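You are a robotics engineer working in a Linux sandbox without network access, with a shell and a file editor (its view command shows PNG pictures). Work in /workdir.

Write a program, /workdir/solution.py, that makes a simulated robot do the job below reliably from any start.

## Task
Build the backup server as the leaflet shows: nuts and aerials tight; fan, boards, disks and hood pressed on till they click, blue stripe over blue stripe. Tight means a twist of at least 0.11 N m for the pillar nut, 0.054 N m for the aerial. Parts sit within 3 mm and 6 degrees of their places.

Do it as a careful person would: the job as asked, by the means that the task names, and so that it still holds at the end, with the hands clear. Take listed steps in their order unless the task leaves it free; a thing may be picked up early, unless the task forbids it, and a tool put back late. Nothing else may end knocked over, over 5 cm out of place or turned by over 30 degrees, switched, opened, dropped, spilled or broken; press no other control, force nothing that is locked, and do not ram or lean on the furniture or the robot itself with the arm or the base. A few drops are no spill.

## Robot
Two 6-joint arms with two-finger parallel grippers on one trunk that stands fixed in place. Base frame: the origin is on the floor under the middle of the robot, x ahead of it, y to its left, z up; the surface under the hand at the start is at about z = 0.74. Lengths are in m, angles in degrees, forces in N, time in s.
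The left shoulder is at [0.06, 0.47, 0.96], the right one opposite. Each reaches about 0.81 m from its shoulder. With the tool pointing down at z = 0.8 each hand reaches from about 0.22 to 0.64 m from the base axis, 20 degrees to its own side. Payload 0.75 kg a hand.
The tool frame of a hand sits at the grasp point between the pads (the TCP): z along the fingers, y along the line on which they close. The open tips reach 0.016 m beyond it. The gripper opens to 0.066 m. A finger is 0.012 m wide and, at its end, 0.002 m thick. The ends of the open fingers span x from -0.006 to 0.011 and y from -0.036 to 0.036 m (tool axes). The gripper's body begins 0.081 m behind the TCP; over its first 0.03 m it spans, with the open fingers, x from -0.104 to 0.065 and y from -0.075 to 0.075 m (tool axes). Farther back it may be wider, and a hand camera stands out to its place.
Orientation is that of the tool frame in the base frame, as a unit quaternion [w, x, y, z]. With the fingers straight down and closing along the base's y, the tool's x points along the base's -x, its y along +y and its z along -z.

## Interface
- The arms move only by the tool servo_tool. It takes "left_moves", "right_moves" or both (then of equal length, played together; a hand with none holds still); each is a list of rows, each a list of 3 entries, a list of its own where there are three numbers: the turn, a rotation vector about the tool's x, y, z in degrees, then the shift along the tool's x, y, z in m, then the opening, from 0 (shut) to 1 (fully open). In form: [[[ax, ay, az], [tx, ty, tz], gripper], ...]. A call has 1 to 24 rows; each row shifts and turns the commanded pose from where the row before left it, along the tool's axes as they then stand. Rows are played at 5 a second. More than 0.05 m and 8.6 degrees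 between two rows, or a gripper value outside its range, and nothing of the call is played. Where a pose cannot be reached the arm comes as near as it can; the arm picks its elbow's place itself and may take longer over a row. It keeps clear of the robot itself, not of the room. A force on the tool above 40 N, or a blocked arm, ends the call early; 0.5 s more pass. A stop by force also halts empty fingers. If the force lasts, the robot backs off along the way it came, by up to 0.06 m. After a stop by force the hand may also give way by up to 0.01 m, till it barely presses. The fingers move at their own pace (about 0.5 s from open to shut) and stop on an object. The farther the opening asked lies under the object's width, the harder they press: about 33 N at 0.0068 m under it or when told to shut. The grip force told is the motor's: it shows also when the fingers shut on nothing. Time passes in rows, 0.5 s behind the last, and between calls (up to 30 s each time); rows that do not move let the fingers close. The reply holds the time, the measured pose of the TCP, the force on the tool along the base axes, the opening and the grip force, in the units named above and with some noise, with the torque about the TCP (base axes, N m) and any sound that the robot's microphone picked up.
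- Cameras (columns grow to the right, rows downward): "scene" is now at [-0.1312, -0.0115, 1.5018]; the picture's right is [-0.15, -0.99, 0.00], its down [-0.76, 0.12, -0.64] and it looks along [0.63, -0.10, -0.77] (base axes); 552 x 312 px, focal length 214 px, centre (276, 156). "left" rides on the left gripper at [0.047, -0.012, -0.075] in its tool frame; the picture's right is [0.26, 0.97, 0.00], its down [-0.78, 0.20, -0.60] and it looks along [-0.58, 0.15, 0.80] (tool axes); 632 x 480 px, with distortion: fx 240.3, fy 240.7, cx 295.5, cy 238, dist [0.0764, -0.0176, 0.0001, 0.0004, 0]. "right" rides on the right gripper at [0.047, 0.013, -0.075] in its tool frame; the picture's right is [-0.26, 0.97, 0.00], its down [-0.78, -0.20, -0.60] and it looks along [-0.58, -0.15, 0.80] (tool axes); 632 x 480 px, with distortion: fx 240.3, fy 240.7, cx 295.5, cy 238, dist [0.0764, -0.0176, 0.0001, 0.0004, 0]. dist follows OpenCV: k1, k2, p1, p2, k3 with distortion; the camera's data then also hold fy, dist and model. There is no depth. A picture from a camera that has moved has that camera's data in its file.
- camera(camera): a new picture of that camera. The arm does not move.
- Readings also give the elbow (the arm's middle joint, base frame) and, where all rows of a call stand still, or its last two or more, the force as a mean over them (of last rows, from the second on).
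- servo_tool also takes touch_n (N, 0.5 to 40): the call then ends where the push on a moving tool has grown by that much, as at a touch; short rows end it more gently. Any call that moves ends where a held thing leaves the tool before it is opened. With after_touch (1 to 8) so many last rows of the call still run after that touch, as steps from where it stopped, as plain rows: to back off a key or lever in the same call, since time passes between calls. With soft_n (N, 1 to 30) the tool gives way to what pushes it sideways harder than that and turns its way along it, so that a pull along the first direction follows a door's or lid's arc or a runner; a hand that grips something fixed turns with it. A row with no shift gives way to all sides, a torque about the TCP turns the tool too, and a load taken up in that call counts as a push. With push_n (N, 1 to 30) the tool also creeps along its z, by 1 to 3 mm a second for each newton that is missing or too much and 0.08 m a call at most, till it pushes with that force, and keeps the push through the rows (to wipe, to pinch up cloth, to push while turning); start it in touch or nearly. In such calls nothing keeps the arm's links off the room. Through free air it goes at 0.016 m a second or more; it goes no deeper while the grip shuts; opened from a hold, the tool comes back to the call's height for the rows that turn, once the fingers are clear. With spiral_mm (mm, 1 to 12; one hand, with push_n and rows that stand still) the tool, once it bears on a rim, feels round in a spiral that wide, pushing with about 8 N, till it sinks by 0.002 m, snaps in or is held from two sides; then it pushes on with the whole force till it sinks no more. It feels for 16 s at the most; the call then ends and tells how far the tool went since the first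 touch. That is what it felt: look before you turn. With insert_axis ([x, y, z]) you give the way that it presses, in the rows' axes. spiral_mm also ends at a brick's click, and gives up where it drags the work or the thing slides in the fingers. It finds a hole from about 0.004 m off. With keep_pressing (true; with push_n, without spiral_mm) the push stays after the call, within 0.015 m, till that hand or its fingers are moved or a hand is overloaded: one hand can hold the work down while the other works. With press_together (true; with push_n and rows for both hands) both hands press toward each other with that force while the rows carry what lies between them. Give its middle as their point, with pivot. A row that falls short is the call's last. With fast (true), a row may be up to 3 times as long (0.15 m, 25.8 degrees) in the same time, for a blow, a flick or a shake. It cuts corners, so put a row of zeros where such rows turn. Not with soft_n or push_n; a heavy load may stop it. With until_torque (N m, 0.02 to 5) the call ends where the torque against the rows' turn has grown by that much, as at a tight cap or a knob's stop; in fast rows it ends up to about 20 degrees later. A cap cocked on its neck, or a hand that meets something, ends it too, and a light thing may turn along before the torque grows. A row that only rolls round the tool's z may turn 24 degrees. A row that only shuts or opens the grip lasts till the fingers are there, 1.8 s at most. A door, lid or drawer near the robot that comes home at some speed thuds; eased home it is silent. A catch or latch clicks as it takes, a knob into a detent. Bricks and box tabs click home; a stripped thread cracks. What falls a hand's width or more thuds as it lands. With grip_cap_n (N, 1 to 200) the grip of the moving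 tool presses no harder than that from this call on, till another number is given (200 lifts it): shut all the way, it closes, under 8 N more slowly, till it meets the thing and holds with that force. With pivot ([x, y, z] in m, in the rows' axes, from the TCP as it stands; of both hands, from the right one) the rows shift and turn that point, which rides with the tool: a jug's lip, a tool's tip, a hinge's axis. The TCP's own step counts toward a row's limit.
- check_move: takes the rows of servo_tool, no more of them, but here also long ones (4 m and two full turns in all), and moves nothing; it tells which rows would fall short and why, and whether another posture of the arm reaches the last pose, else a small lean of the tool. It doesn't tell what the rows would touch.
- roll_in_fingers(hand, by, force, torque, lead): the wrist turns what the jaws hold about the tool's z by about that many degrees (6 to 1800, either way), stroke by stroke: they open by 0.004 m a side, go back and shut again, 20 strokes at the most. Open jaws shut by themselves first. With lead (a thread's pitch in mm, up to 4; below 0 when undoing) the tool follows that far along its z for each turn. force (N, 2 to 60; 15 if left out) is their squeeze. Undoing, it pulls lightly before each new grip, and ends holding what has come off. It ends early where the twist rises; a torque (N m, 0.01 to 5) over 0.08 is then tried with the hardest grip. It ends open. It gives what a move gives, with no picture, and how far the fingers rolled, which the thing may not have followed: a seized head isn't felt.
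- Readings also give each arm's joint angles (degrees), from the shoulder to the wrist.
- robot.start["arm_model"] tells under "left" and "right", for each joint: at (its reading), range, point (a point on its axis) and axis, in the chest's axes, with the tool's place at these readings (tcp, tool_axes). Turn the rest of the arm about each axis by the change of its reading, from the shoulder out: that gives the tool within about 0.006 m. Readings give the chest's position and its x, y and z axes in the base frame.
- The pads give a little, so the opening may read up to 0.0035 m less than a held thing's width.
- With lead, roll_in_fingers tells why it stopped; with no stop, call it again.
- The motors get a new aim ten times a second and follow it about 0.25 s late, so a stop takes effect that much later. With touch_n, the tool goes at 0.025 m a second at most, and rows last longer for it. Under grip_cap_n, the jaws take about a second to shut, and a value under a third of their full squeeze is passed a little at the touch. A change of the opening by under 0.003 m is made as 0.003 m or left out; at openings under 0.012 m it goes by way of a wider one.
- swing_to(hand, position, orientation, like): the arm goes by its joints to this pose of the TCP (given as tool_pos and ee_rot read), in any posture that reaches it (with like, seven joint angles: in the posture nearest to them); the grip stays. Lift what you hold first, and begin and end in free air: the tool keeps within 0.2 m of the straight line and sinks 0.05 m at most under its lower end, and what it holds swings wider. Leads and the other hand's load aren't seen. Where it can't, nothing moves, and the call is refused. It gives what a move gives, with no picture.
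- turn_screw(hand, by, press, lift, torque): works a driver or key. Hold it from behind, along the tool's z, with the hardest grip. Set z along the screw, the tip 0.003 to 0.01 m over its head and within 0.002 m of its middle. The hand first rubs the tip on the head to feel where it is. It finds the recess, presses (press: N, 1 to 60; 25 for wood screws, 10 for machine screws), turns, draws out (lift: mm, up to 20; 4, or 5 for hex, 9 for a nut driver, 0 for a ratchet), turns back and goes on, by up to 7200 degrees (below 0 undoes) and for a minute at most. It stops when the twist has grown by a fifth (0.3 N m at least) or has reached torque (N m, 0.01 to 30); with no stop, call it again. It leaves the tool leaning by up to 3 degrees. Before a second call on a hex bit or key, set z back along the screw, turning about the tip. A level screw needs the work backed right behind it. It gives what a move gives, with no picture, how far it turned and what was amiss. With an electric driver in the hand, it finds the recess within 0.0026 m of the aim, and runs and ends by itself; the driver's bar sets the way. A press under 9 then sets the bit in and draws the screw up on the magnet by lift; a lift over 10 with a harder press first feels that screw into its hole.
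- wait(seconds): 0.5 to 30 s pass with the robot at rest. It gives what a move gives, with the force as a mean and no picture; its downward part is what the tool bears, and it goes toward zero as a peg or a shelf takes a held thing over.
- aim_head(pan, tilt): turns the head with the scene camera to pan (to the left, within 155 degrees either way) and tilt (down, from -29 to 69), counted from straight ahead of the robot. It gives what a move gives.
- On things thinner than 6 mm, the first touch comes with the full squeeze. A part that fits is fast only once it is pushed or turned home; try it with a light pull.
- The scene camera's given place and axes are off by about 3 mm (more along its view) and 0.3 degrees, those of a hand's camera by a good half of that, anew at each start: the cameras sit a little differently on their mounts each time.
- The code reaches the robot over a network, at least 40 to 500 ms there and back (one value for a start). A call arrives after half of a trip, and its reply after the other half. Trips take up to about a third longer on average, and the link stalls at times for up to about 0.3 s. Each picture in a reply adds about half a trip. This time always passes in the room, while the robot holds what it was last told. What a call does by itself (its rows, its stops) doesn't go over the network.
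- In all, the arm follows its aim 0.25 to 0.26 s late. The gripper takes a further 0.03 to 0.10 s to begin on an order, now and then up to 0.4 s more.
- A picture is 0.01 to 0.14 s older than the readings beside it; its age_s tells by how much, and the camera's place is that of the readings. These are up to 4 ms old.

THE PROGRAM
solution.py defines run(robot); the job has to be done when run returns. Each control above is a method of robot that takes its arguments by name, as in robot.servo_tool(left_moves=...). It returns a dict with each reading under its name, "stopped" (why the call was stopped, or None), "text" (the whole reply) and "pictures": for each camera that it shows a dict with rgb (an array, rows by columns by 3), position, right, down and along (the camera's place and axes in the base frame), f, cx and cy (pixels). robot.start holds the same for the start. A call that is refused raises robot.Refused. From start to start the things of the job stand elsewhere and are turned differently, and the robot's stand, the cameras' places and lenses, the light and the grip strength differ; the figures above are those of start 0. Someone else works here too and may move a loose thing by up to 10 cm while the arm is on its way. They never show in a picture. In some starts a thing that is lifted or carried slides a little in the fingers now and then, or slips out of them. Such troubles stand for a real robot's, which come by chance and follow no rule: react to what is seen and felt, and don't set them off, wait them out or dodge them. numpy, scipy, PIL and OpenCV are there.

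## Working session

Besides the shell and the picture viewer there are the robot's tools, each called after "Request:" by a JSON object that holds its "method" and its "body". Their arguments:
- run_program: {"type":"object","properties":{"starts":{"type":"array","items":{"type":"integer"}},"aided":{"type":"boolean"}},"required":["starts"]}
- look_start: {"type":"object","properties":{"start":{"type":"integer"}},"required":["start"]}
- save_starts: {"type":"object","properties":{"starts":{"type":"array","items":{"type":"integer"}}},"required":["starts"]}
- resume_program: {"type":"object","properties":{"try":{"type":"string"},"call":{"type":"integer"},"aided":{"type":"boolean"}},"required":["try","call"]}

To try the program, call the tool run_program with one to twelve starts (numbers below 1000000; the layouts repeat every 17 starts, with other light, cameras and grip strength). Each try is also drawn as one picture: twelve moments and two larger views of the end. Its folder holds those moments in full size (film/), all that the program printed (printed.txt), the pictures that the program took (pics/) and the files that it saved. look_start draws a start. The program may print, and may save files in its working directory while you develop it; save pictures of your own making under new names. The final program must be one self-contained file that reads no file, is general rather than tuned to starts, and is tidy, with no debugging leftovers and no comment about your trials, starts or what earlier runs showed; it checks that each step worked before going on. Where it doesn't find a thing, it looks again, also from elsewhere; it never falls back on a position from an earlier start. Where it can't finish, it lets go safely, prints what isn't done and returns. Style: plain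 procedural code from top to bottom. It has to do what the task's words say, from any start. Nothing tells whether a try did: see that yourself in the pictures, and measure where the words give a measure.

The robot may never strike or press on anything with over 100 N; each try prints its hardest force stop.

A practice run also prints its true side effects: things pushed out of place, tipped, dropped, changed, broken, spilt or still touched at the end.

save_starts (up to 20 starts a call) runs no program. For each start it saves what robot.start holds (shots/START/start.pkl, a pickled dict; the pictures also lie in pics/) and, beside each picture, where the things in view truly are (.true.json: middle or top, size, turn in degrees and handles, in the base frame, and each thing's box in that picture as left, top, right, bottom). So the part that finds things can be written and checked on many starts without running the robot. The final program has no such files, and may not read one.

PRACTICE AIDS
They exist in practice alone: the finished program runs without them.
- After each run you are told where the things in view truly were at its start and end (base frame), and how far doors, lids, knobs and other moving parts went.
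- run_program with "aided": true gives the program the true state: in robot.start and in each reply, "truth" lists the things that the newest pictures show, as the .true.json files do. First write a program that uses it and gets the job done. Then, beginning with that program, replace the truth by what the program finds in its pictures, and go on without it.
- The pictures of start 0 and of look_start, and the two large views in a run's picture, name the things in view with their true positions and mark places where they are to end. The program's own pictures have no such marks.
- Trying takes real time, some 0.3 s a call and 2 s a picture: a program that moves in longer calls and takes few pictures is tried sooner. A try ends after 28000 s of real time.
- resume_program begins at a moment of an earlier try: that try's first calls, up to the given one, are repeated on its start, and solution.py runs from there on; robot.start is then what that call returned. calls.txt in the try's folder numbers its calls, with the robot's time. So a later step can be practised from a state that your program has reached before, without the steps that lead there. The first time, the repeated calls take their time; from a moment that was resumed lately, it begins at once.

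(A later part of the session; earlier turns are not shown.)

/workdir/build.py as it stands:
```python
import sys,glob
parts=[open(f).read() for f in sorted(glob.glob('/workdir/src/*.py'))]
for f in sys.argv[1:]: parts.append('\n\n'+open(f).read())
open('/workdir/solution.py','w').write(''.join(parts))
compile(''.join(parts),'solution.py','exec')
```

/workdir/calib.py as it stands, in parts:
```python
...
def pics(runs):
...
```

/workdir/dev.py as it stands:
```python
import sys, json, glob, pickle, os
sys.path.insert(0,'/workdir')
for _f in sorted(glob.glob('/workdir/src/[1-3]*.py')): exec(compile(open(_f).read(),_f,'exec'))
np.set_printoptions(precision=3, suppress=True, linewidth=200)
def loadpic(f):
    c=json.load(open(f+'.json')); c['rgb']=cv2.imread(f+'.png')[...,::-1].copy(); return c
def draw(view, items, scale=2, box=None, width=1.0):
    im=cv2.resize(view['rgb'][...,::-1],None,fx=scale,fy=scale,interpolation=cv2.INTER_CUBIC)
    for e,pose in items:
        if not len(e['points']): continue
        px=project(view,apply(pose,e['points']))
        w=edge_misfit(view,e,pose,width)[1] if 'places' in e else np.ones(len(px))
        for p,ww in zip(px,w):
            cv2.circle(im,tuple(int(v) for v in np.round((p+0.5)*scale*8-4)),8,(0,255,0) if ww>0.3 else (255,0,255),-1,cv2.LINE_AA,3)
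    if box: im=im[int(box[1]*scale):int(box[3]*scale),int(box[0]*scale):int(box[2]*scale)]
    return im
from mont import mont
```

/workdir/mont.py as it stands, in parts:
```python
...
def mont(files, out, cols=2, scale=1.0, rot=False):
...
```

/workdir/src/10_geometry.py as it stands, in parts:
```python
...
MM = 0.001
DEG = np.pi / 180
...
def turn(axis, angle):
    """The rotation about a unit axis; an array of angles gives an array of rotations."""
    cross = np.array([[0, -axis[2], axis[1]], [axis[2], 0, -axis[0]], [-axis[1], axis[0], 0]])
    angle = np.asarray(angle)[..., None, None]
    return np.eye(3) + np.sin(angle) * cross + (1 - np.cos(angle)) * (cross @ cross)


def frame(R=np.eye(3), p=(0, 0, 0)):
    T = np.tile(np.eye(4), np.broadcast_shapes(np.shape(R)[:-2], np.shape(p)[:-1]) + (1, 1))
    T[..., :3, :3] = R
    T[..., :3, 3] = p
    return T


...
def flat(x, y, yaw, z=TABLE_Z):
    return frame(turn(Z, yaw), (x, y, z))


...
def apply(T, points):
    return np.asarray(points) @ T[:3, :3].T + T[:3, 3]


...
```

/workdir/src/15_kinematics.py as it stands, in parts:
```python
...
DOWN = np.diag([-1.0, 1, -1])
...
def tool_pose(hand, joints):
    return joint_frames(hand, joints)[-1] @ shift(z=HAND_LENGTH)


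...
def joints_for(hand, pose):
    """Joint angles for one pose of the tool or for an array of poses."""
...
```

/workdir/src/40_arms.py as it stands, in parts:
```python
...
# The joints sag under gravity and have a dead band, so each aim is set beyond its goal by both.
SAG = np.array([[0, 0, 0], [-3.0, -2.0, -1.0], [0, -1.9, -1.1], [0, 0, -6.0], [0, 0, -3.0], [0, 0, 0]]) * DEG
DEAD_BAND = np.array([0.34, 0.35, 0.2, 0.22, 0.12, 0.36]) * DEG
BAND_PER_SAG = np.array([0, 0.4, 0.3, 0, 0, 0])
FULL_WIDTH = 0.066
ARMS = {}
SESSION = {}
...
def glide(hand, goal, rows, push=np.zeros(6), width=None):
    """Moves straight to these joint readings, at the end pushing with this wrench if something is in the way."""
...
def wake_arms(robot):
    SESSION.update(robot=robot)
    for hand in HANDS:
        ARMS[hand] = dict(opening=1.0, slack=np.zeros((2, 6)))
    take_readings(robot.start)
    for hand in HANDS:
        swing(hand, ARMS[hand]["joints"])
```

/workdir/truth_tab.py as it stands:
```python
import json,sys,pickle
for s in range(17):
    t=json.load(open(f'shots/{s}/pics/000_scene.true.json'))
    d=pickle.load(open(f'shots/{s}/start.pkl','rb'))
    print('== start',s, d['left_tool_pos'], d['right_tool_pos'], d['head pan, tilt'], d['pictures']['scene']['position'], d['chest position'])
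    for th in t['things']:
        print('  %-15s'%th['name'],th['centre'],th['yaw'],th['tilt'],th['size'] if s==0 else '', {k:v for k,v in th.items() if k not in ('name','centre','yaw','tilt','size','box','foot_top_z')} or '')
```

View /workdir/start0/pics/000_scene.png

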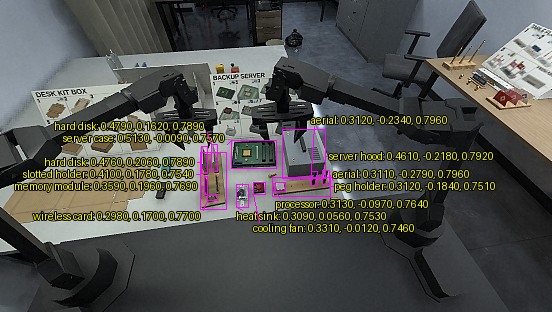

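View /workdir/v/c_slot.png

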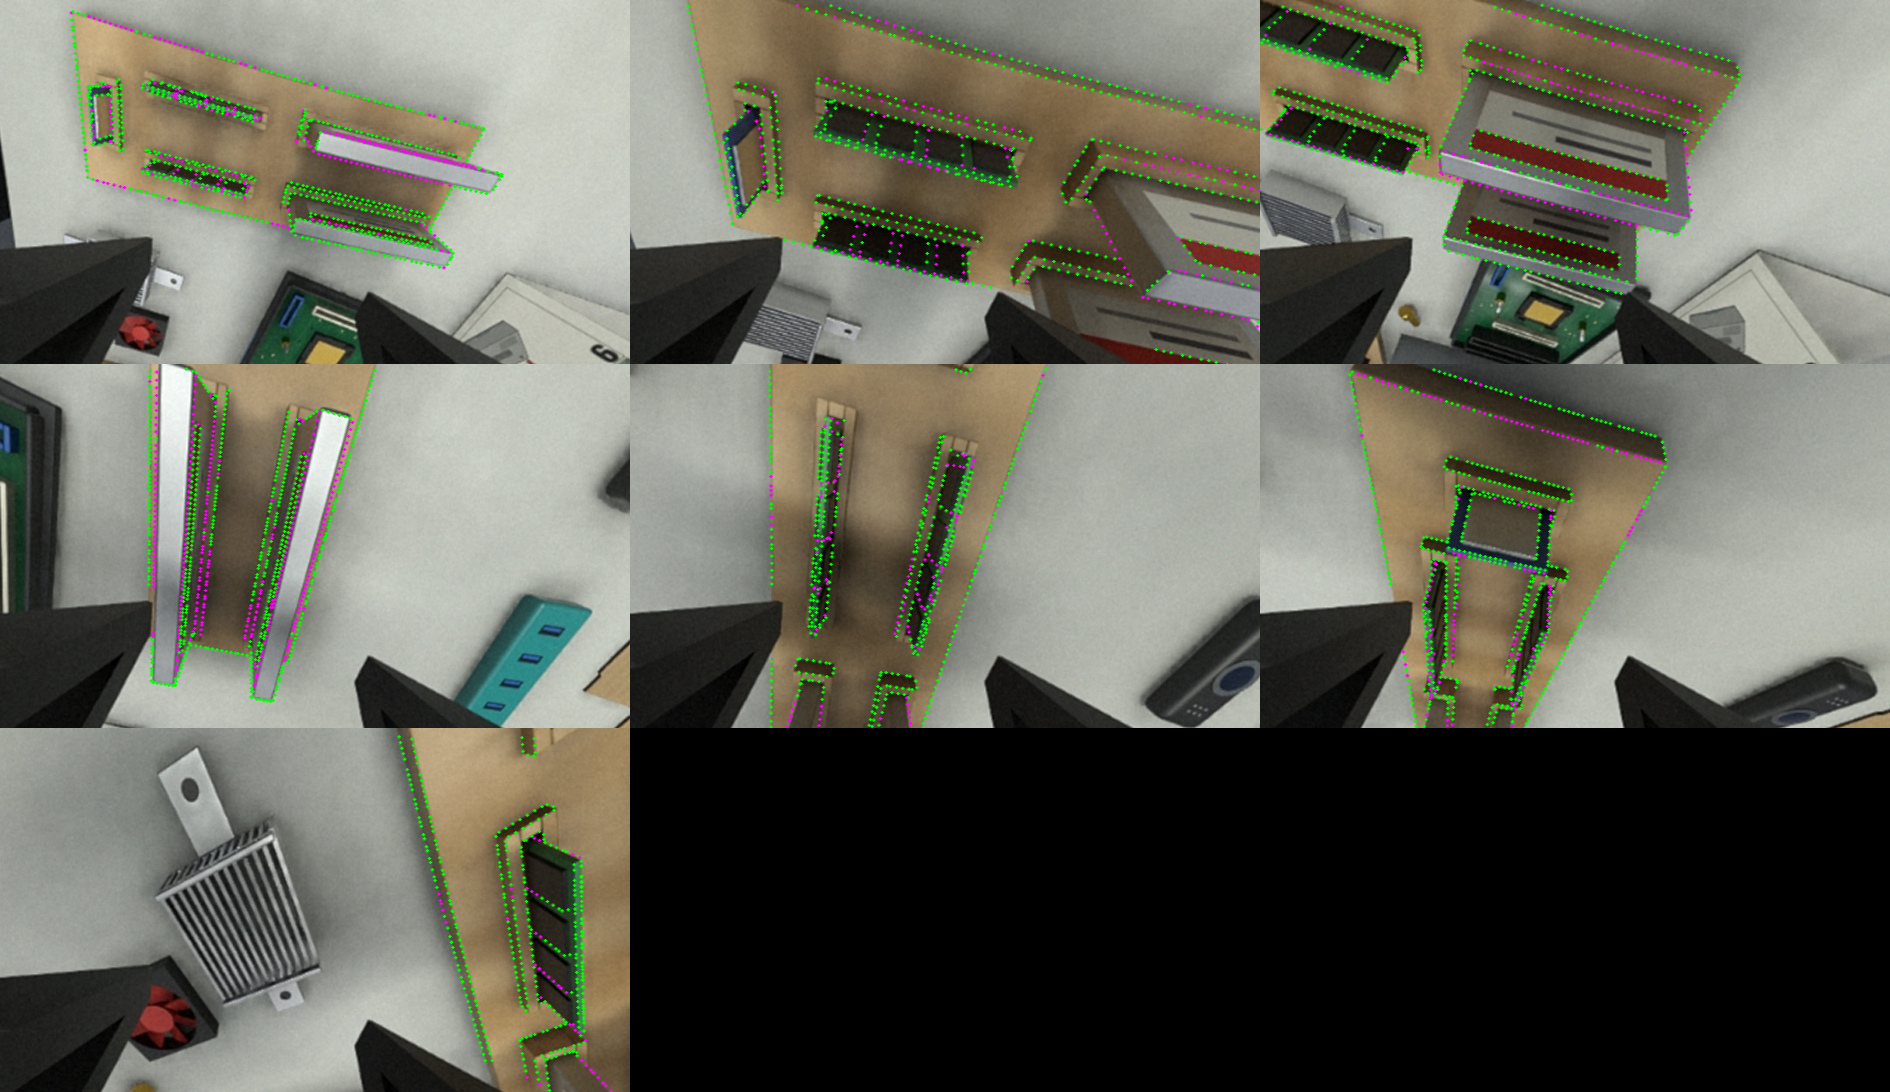

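View /workdir/v/c_peg.png

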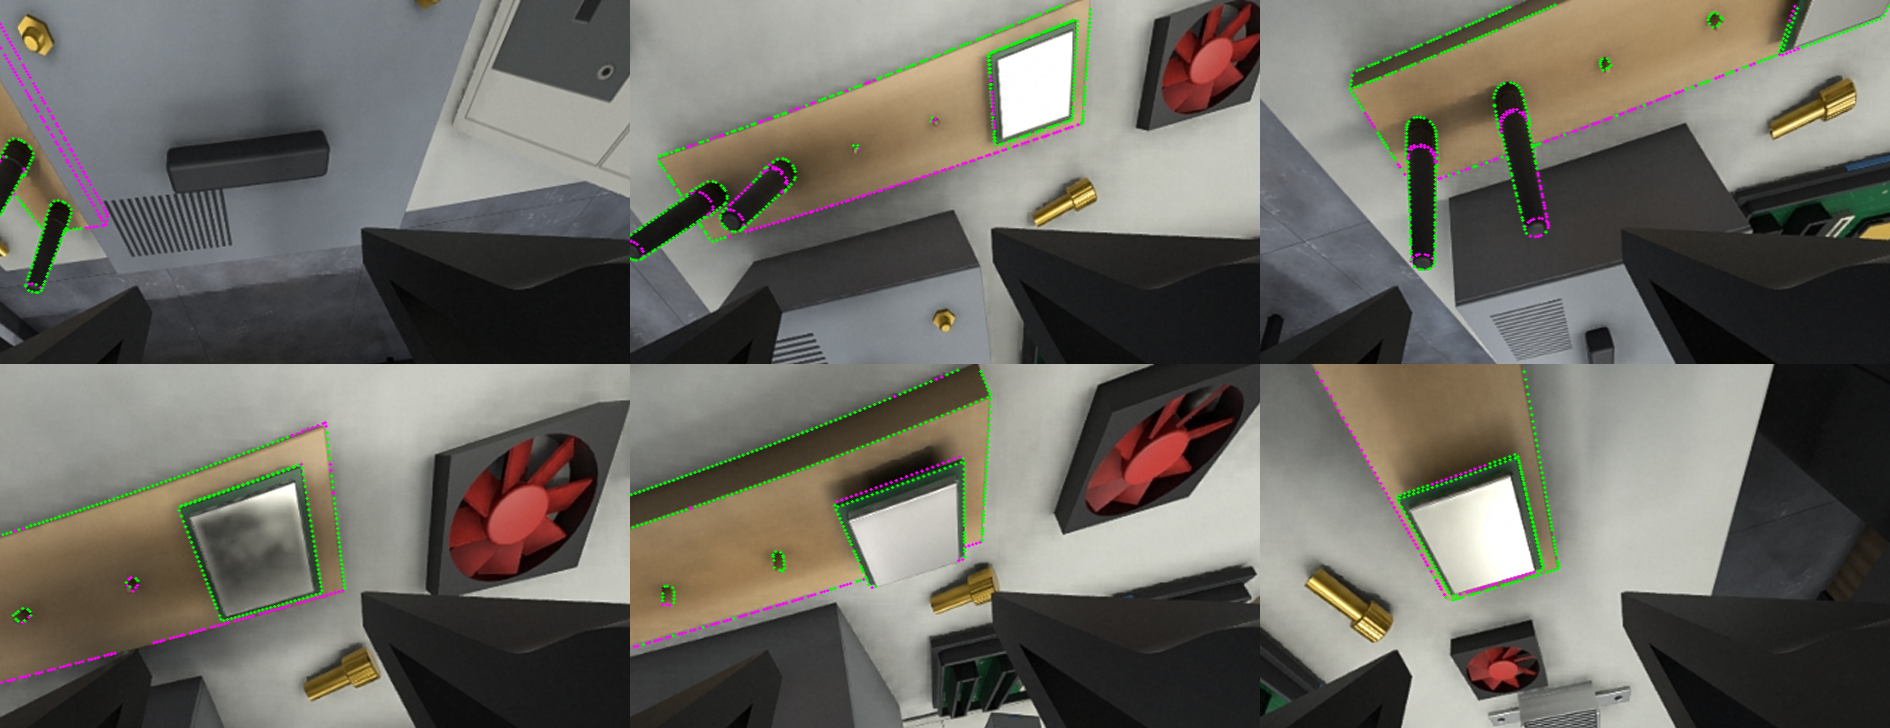

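View /workdir/v/c_hood.png

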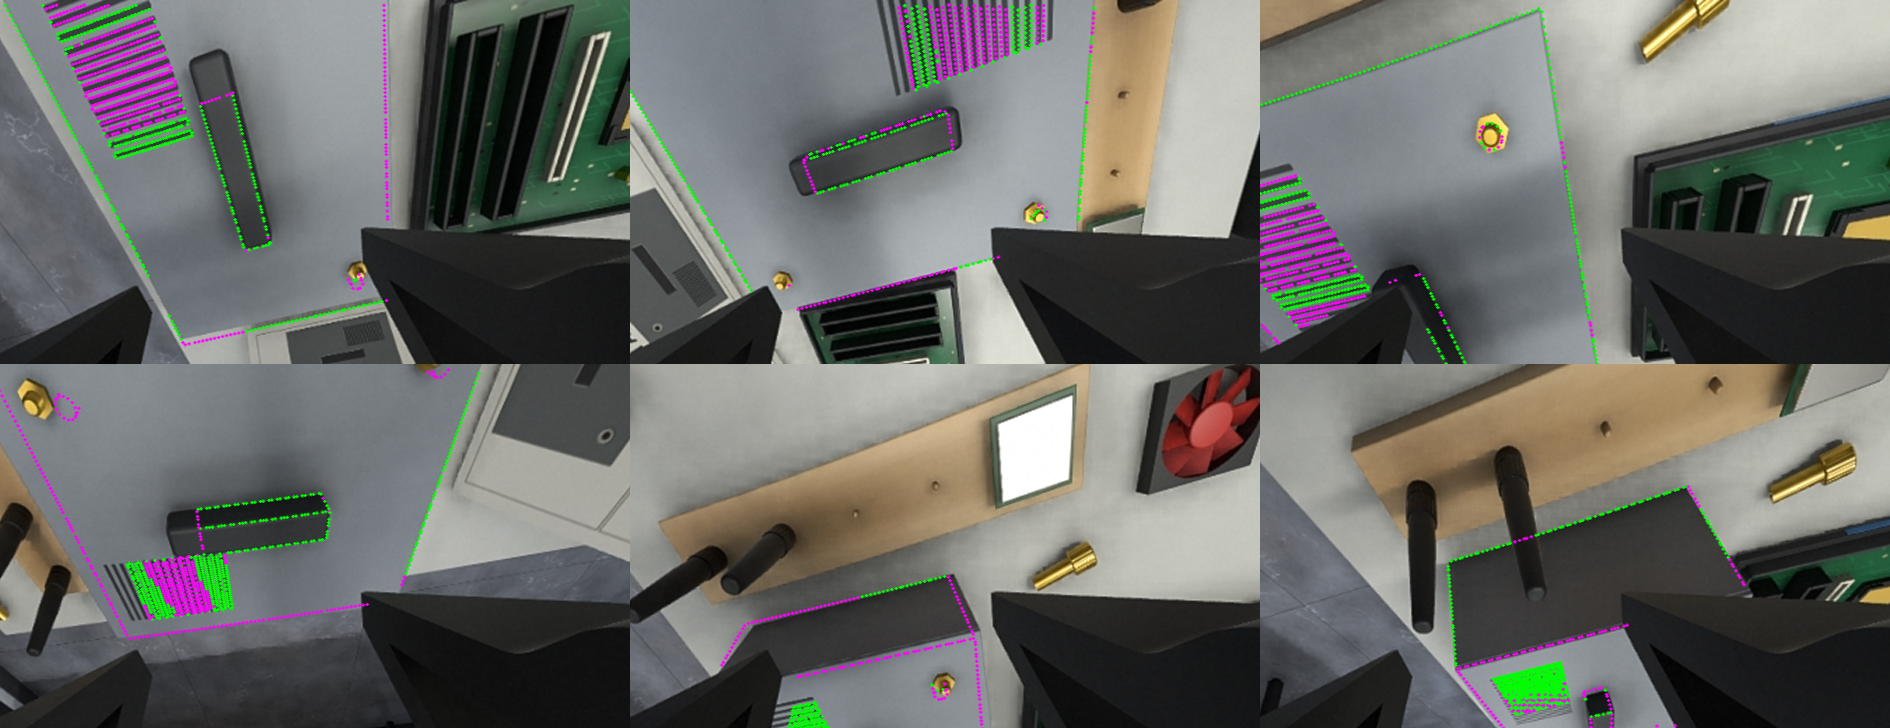

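```bash
cd /workdir && cat lay.py && python3 lay.py && ls -t v | head -3 && python3 truth_tab.py | head -40
```

```text
from calib import *
def layout_image(things,label='',extra=None,sc=700):
    W,H=int(0.9*sc),int(0.62*sc)
    im=np.full((H,W,3),255,np.uint8)
    px=lambda p:(int((0.5-p[1])*sc),int((0.75-p[0])*sc))
    for sy,c in((0.47,(255,0,0)),(-0.47,(0,0,255))):
        for r in(0.59,0.675): cv2.circle(im,px((0.06,sy)),int(r*sc),c,1,cv2.LINE_AA)
    for t in things:
        n=t['name']; a,b=np.array(t['size'][:2])/2
        T=flat(*t['centre'][:2],t['yaw']*DEG)
        col={'server case':(0,120,0),'cooling fan':(0,0,200),'pillar nut':(0,160,220),'server hood':(120,120,120)}.get(n,(0,0,0))
        if n=='pillar nut':
            cv2.circle(im,px(t['centre']),int(0.017*sc),col,2); continue
        cv2.polylines(im,[np.array([px(p) for p in apply(T,[[a,b,0],[-a,b,0],[-a,-b,0],[a,-b,0]])])],True,col,1,cv2.LINE_AA)
        if n=='server case':
            for y in(-.044,.044): cv2.circle(im,px(apply(T,[-.033,y,0])),3,col,-1)
            cv2.line(im,px(apply(T,[-.03,-b,0])),px(apply(T,[.03,-b,0])),(255,0,0),3)
        if n=='server hood': cv2.line(im,px(apply(T,[-.03,-b,0])),px(apply(T,[.03,-b,0])),(255,0,0),3)
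    cv2.putText(im,label,(5,25),0,0.8,(0,0,0),2); cv2.rectangle(im,(0,0),(W-1,H-1),(0,0,0),1)
    return im
if __name__=='__main__':
    mont([layout_image(list(truth(s).values()),str(s),sc=540) for s in range(17)],'v/a.png',4,1)
a.png
c_slot.png
c_peg.png
== start 0 [0.3205, 0.1493, 1.047] [0.2734, -0.0926, 1.0778] [-8.7, 50.3] [-0.1312 -0.0115  1.5018] [0.0001, 0.0, 0.9599]
  server case     [0.513, -0.009, 0.757] -96.0 0 [0.197, 0.147, 0.033] 
  processor       [0.313, -0.097, 0.764] -91.0 0 [0.038, 0.038, 0.005] 
  heat sink       [0.309, 0.056, 0.753] -94.0 0 [0.046, 0.104, 0.026] 
  pillar nut      [0.382, -0.076, 0.747] 24.0 82 [0.016, 0.016, 0.034] 
  pillar nut      [0.234, -0.302, 0.747] -164.0 82 [0.016, 0.016, 0.034] 
  cooling fan     [0.331, -0.012, 0.746] -92.0 0 [0.046, 0.046, 0.012] 
  memory module   [0.359, 0.196, 0.769] -85.0 0 [0.004, 0.07, 0.03] 
  memory module   [0.363, 0.153, 0.769] -85.0 0 [0.004, 0.07, 0.03] 
  wireless card   [0.298, 0.17, 0.77] -85.0 0 [0.03, 0.004, 0.032] 
  hard disk       [0.476, 0.206, 0.789] -85.0 0 [0.01, 0.1, 0.07] 
  hard disk       [0.479, 0.162, 0.789] -85.0 0 [0.01, 0.1, 0.07] 
  server hood     [0.461, -0.218, 0.792] -2.0 0 [0.197, 0.147, 0.104] 
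  aerial          [0.312, -0.234, 0.796] -91.0 0 [0.014, 0.014, 0.085] 
  aerial          [0.311, -0.279, 0.796] -91.0 0 [0.014, 0.014, 0.085] 
  slotted holder  [0.41, 0.178, 0.754] -85.0 0 [0.09, 0.265, 0.028] 
  peg holder      [0.312, -0.184, 0.751] -91.0 0 [0.23, 0.05, 0.022] 
== start 1 [0.3258, 0.1393, 1.0504] [0.3349, -0.1093, 0.9769] [-15.1, 46.8] [-0.1299 -0.0208  1.5065] [-0.0002, -0.0, 0.96]
  server case     [0.557, -0.016, 0.757] -83.0 0  
  processor       [0.338, -0.078, 0.764] -98.0 0  
  heat sink       [0.387, 0.008, 0.753] -95.0 0  
  pillar nut      [0.323, -0.147, 0.761] 60.0 82  
  pillar nut      [0.353, -0.249, 0.747] -175.0 83  
  cooling fan     [0.372, 0.125, 0.746] -19.0 0  
  memory module   [0.462, 0.257, 0.769] -95.0 0  
  memory module   [0.458, 0.213, 0.769] -95.0 0  
  wireless card   [0.397, 0.241, 0.77] -95.0 0  
  hard disk       [0.578, 0.247, 0.789] -95.0 0  
  hard disk       [0.575, 0.203, 0.789] -95.0 0  
  server hood     [0.524, -0.247, 0.792] 2.0 0  
  aerial          [0.319, -0.214, 0.796] -98.0 0  
  aerial          [0.312, -0.258, 0.796] -98.0 0  
  peg holder      [0.326, -0.164, 0.751] -98.0 0  
  slotted holder  [0.509, 0.231, 0.754] -95.0 0  
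== start 2 [0.3518, 0.2262, 1.0438] [0.3406, -0.0914, 1.0293] [10.7, 45.1] [-0.1271  0.0151  1.509 ] [0.0, -0.0, 0.96]
  server case     [0.599, 0.05, 0.757] 0.0 0  
  processor       [0.357, -0.026, 0.764] -88.0 0  
  heat sink       [0.442, 0.122, 0.753] -6.0 0  
  pillar nut      [0.567, 0.16, 0.747] 75.0 82  
  pillar nut      [0.338, 0.152, 0.747] -118.0 82  
```

View /workdir/v/a.png

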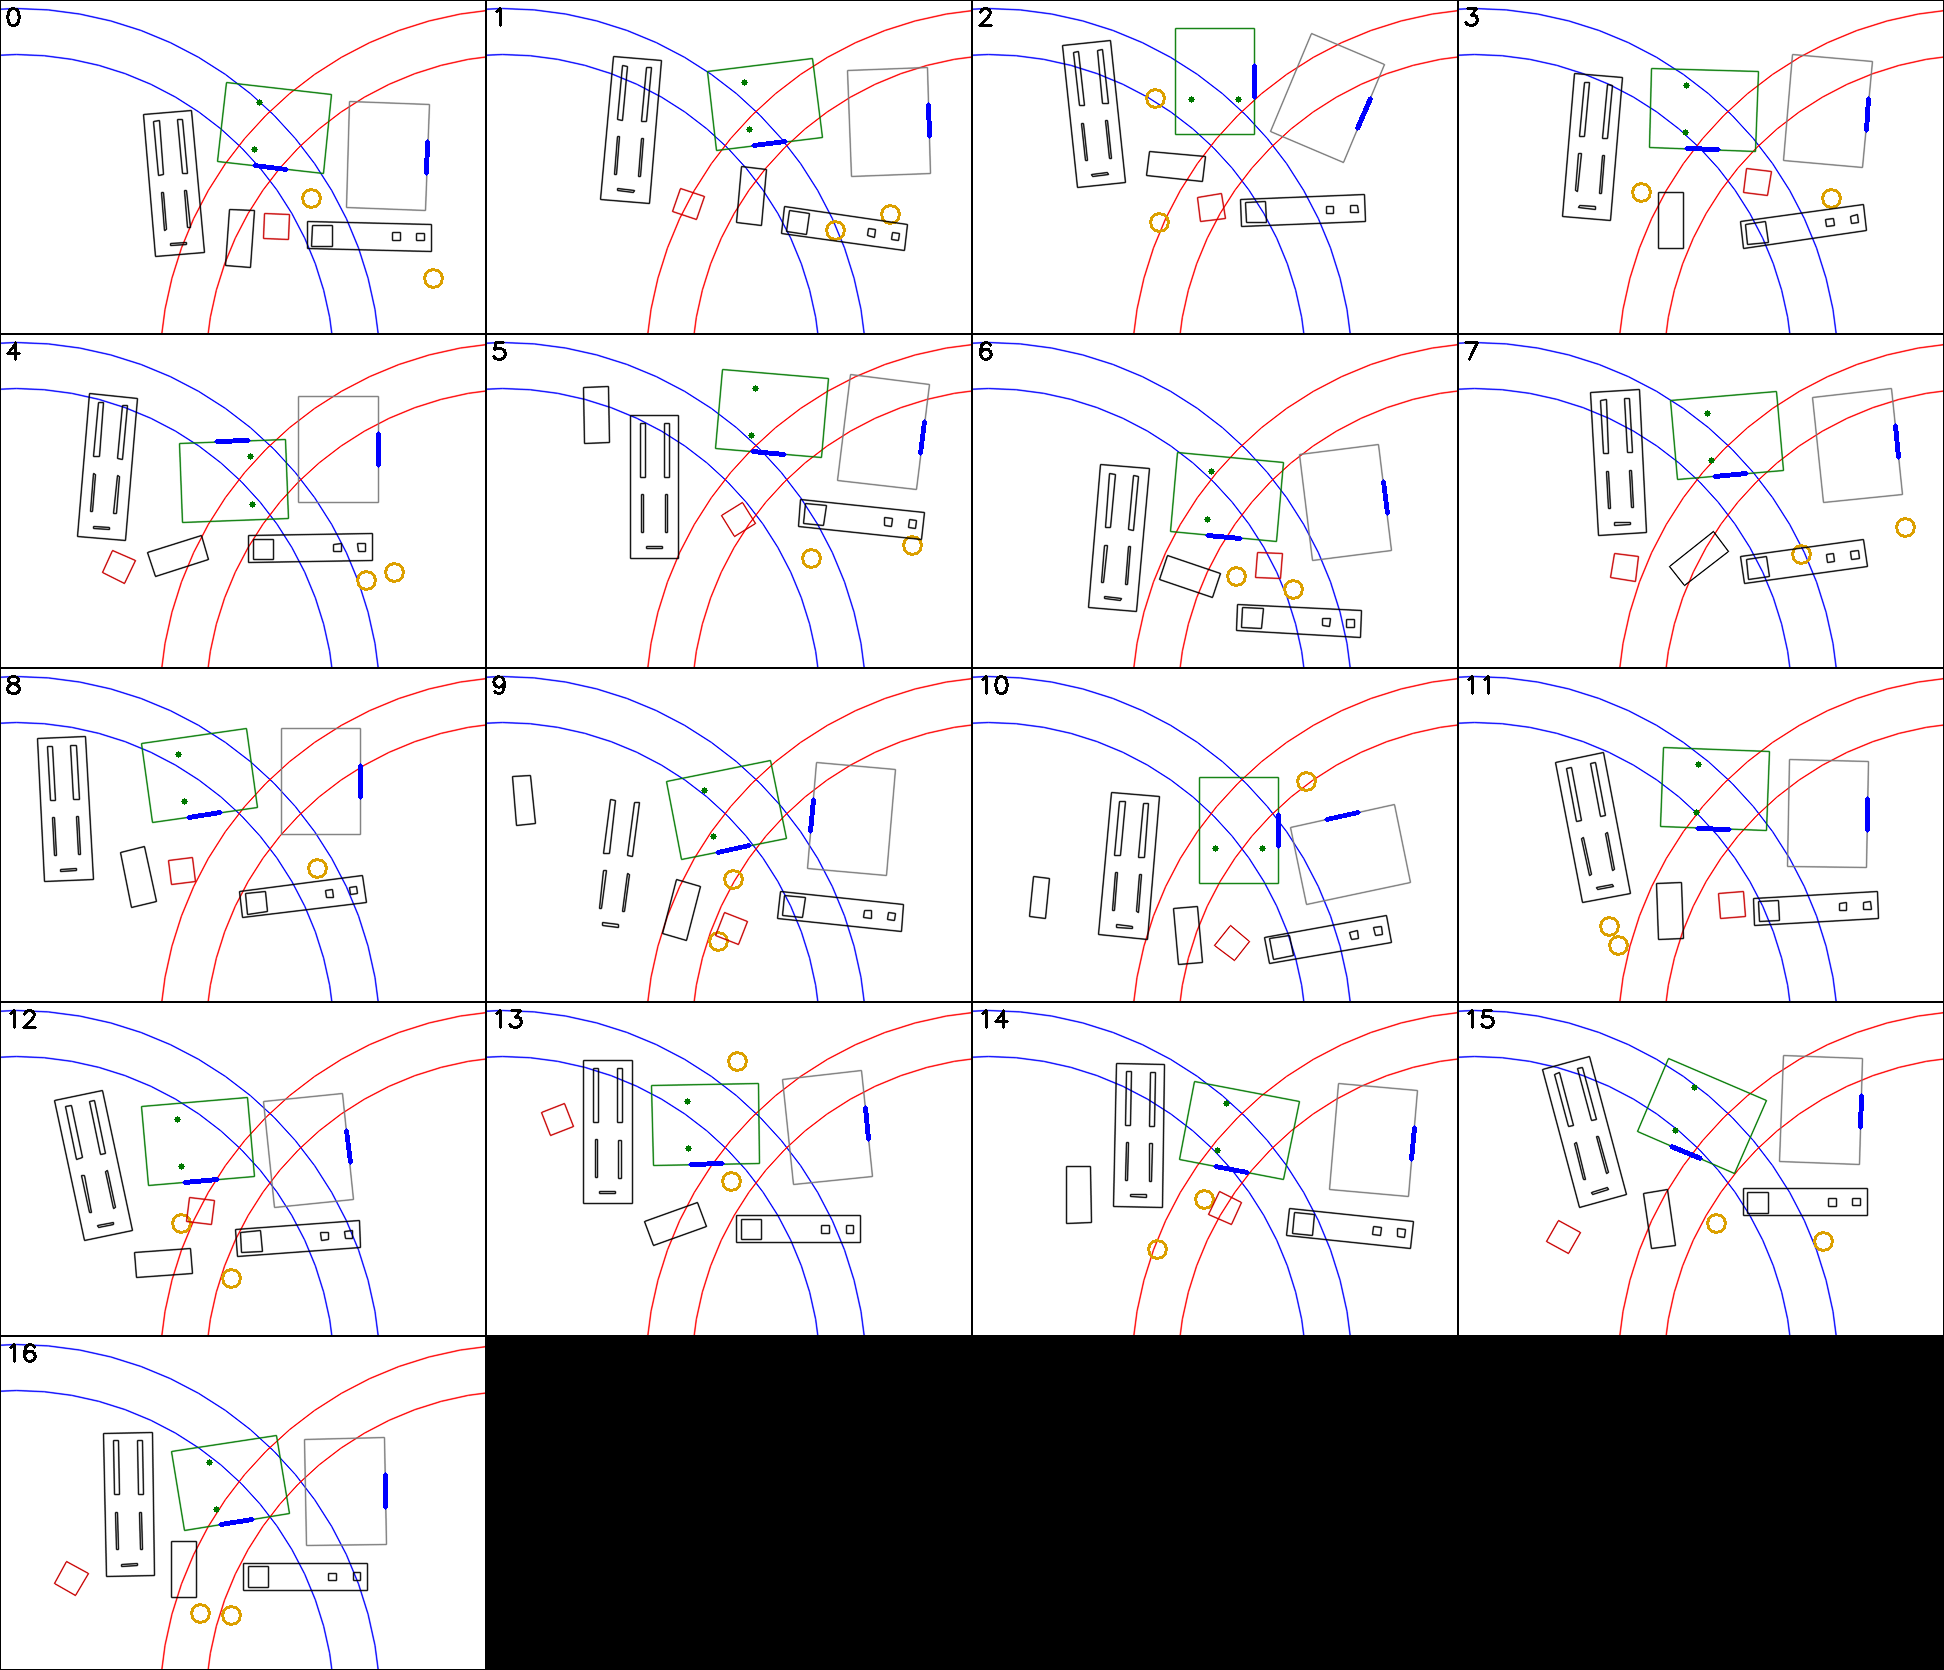

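```bash
cd /workdir && python3 - <<'E'
import re
s=open('src/40_arms.py').read()
s=s.replace("SAG = np.array([[0, 0, 0], [-3.0, -2.0, -1.0], [0, -1.9, -1.1], [0, 0, -6.0], [0, 0, -3.0], [0, 0, 0]]) * DEG","SAG = np.array([[0, 0, 0], [-2.5, -2.1, -0.55], [0, -2.0, -0.5], [0, 0, -2.0], [0, 0, -2.6], [0, 0, 0]]) * DEG")
s=s.replace("DEAD_BAND = np.array([0.34, 0.35, 0.2, 0.22, 0.12, 0.36]) * DEG","DEAD_BAND = np.array([0.35, 0.15, 0.37, 0.14, 0.1, 0.28]) * DEG")
s=s.replace("BAND_PER_SAG = np.array([0, 0.4, 0.3, 0, 0, 0])","BAND_PER_SAG = np.array([0, 0.55, 0, 0, 0, 0])")
open('src/40_arms.py','w').write(s)
E
cat > exp/t_drag.py <<'E'
def run(robot):
    wake_arms(robot)
    th=[t for t in (robot.start['truth']['things'] if isinstance(robot.start['truth'],dict) else robot.start['truth']) if t['name']=='server case'][0]
    C=flat(*th['centre'][:2],th['yaw']*DEG)
    h='left'
    def P(x,y,z): return frame(turn(Z,-0.5)@DOWN, apply(C,np.array([x,y,z])*MM))
    def go(T,rows=8,**k):
        q=joints_for(h,T); r=glide(h,q,rows,**k)[0]
        print(r, np.round(tool_pose(h,ARMS[h]['joints'])[:3,3]-T[:3,3],4), ARMS[h]['force'], SESSION['text'][-100:] if r else '')
    go(P(-5,-55,130),12,width=0)
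    go(P(-5,-55,60)); 
    go(P(-5,-55,29))
    for y in (-75,-95,-115,-135,-155): go(P(-5,y,29),5)
    go(P(-5,-150,130))
    robot.camera(camera='scene')
E
python3 build.py exp/t_drag.py
```

```text
(no output)
```

Request:
{"method": "run_program", "body": {"starts": [8], "aided": true}}

```text
start 8: the program ran to its end; ended at 29 s after 12 calls; force stops 0; side effects: none; picture: runs/015_start8/film.png
truly, at the start (base frame, m): server case middle [0.551, 0.131, 0.757], turned -82.0 degrees; processor middle [0.315, 0.025, 0.764], turned -83.0 degrees; heat sink middle [0.363, 0.244, 0.753], turned -78.0 degrees; pillar nut middle [0.379, -0.088, 0.747], turned -18.0 degrees; cooling fan middle [0.374, 0.163, 0.746], turned -83.0 degrees; memory module middle [0.438, 0.399, 0.769], turned -87.0 degrees; memory module middle [0.44, 0.355, 0.769], turned -87.0 degrees; wireless card middle [0.376, 0.373, 0.77], turned -87.0 degrees; hard disk middle [0.555, 0.405, 0.789], turned -87.0 degrees; hard disk middle [0.557, 0.361, 0.789], turned -87.0 degrees; server hood middle [0.54, -0.095, 0.792], turned 0.0 degrees; aerial middle [0.332, -0.11, 0.796], turned -83.0 degrees; aerial middle [0.338, -0.155, 0.796], turned -83.0 degrees; peg holder middle [0.326, -0.061, 0.751], turned -83.0 degrees; webcam middle [0.425, 0.525, 0.749], turned -6.0 degrees; slotted holder middle [0.489, 0.379, 0.754], turned -87.0 degrees
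truly, at the end (base frame, m): server case middle [0.471, 0.124, 0.757], turned -73.0 degrees; processor middle [0.315, 0.025, 0.764], turned -83.0 degrees; heat sink middle [0.363, 0.244, 0.753], turned -78.0 degrees; pillar nut middle [0.379, -0.088, 0.747], turned -18.0 degrees; cooling fan middle [0.36, 0.157, 0.746], turned -73.0 degrees; memory module middle [0.438, 0.399, 0.769], turned -87.0 degrees; memory module middle [0.44, 0.355, 0.769], turned -87.0 degrees; wireless card middle [0.376, 0.373, 0.77], turned -87.0 degrees; hard disk middle [0.555, 0.405, 0.789], turned -87.0 degrees; hard disk middle [0.557, 0.361, 0.789], turned -87.0 degrees; server hood middle [0.54, -0.095, 0.792], turned 0.0 degrees; aerial middle [0.332, -0.11, 0.796], turned -83.0 degrees; aerial middle [0.338, -0.155, 0.796], turned -83.0 degrees; peg holder middle [0.326, -0.061, 0.751], turned -83.0 degrees; slotted holder middle [0.489, 0.379, 0.754], turned -87.0 degrees; leaflet middle [0.779, 0.115, 0.873], turned -88.0 degrees
None [-0.0008 -0.0003 -0.0015] [-6.9  6.  -0.1] 
None [ 0.0006  0.001  -0.0008] [1.3 0.  1.3] 
None [-0.0011  0.0007 -0.0023] [-0.7  0.7  1.8] 
None [0.0092 0.0062 0.0012] [10.1 -3.9 -3.6] 
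None [0.0133 0.0091 0.0039] [10.7 -2.9 -1.7] 
None [0.0143 0.0097 0.0045] [10.4 -2.9 -2. ] 
None [0.014  0.0082 0.004 ] [ 9.8 -3.6 -1.5] 
None [0.0144 0.0081 0.0041] [ 7.9 -1.3 -1.5] 
None [-0.0011 -0.0004  0.0009] [-0.4  0.8 -3.5]
```

```bash
cd /workdir && cat > /tmp/z.py <<'E'
import sys; sys.path.insert(0,'/workdir')
from calib import *
V=pics(['005_start0'])
def crop(k,b,s): return cv2.resize(V[k]['rgb'][b[1]:b[3],b[0]:b[2],::-1],None,fx=s,fy=s,interpolation=cv2.INTER_CUBIC)
mont([crop(27,(200,0,380,215),4),crop(18,(180,0,480,230),3.7),crop(19,(180,0,480,230),3.7),crop(20,(180,0,480,230),3.7)],'v/a.png',2)
E
python3 /tmp/z.py
```

```text
(no output)
```

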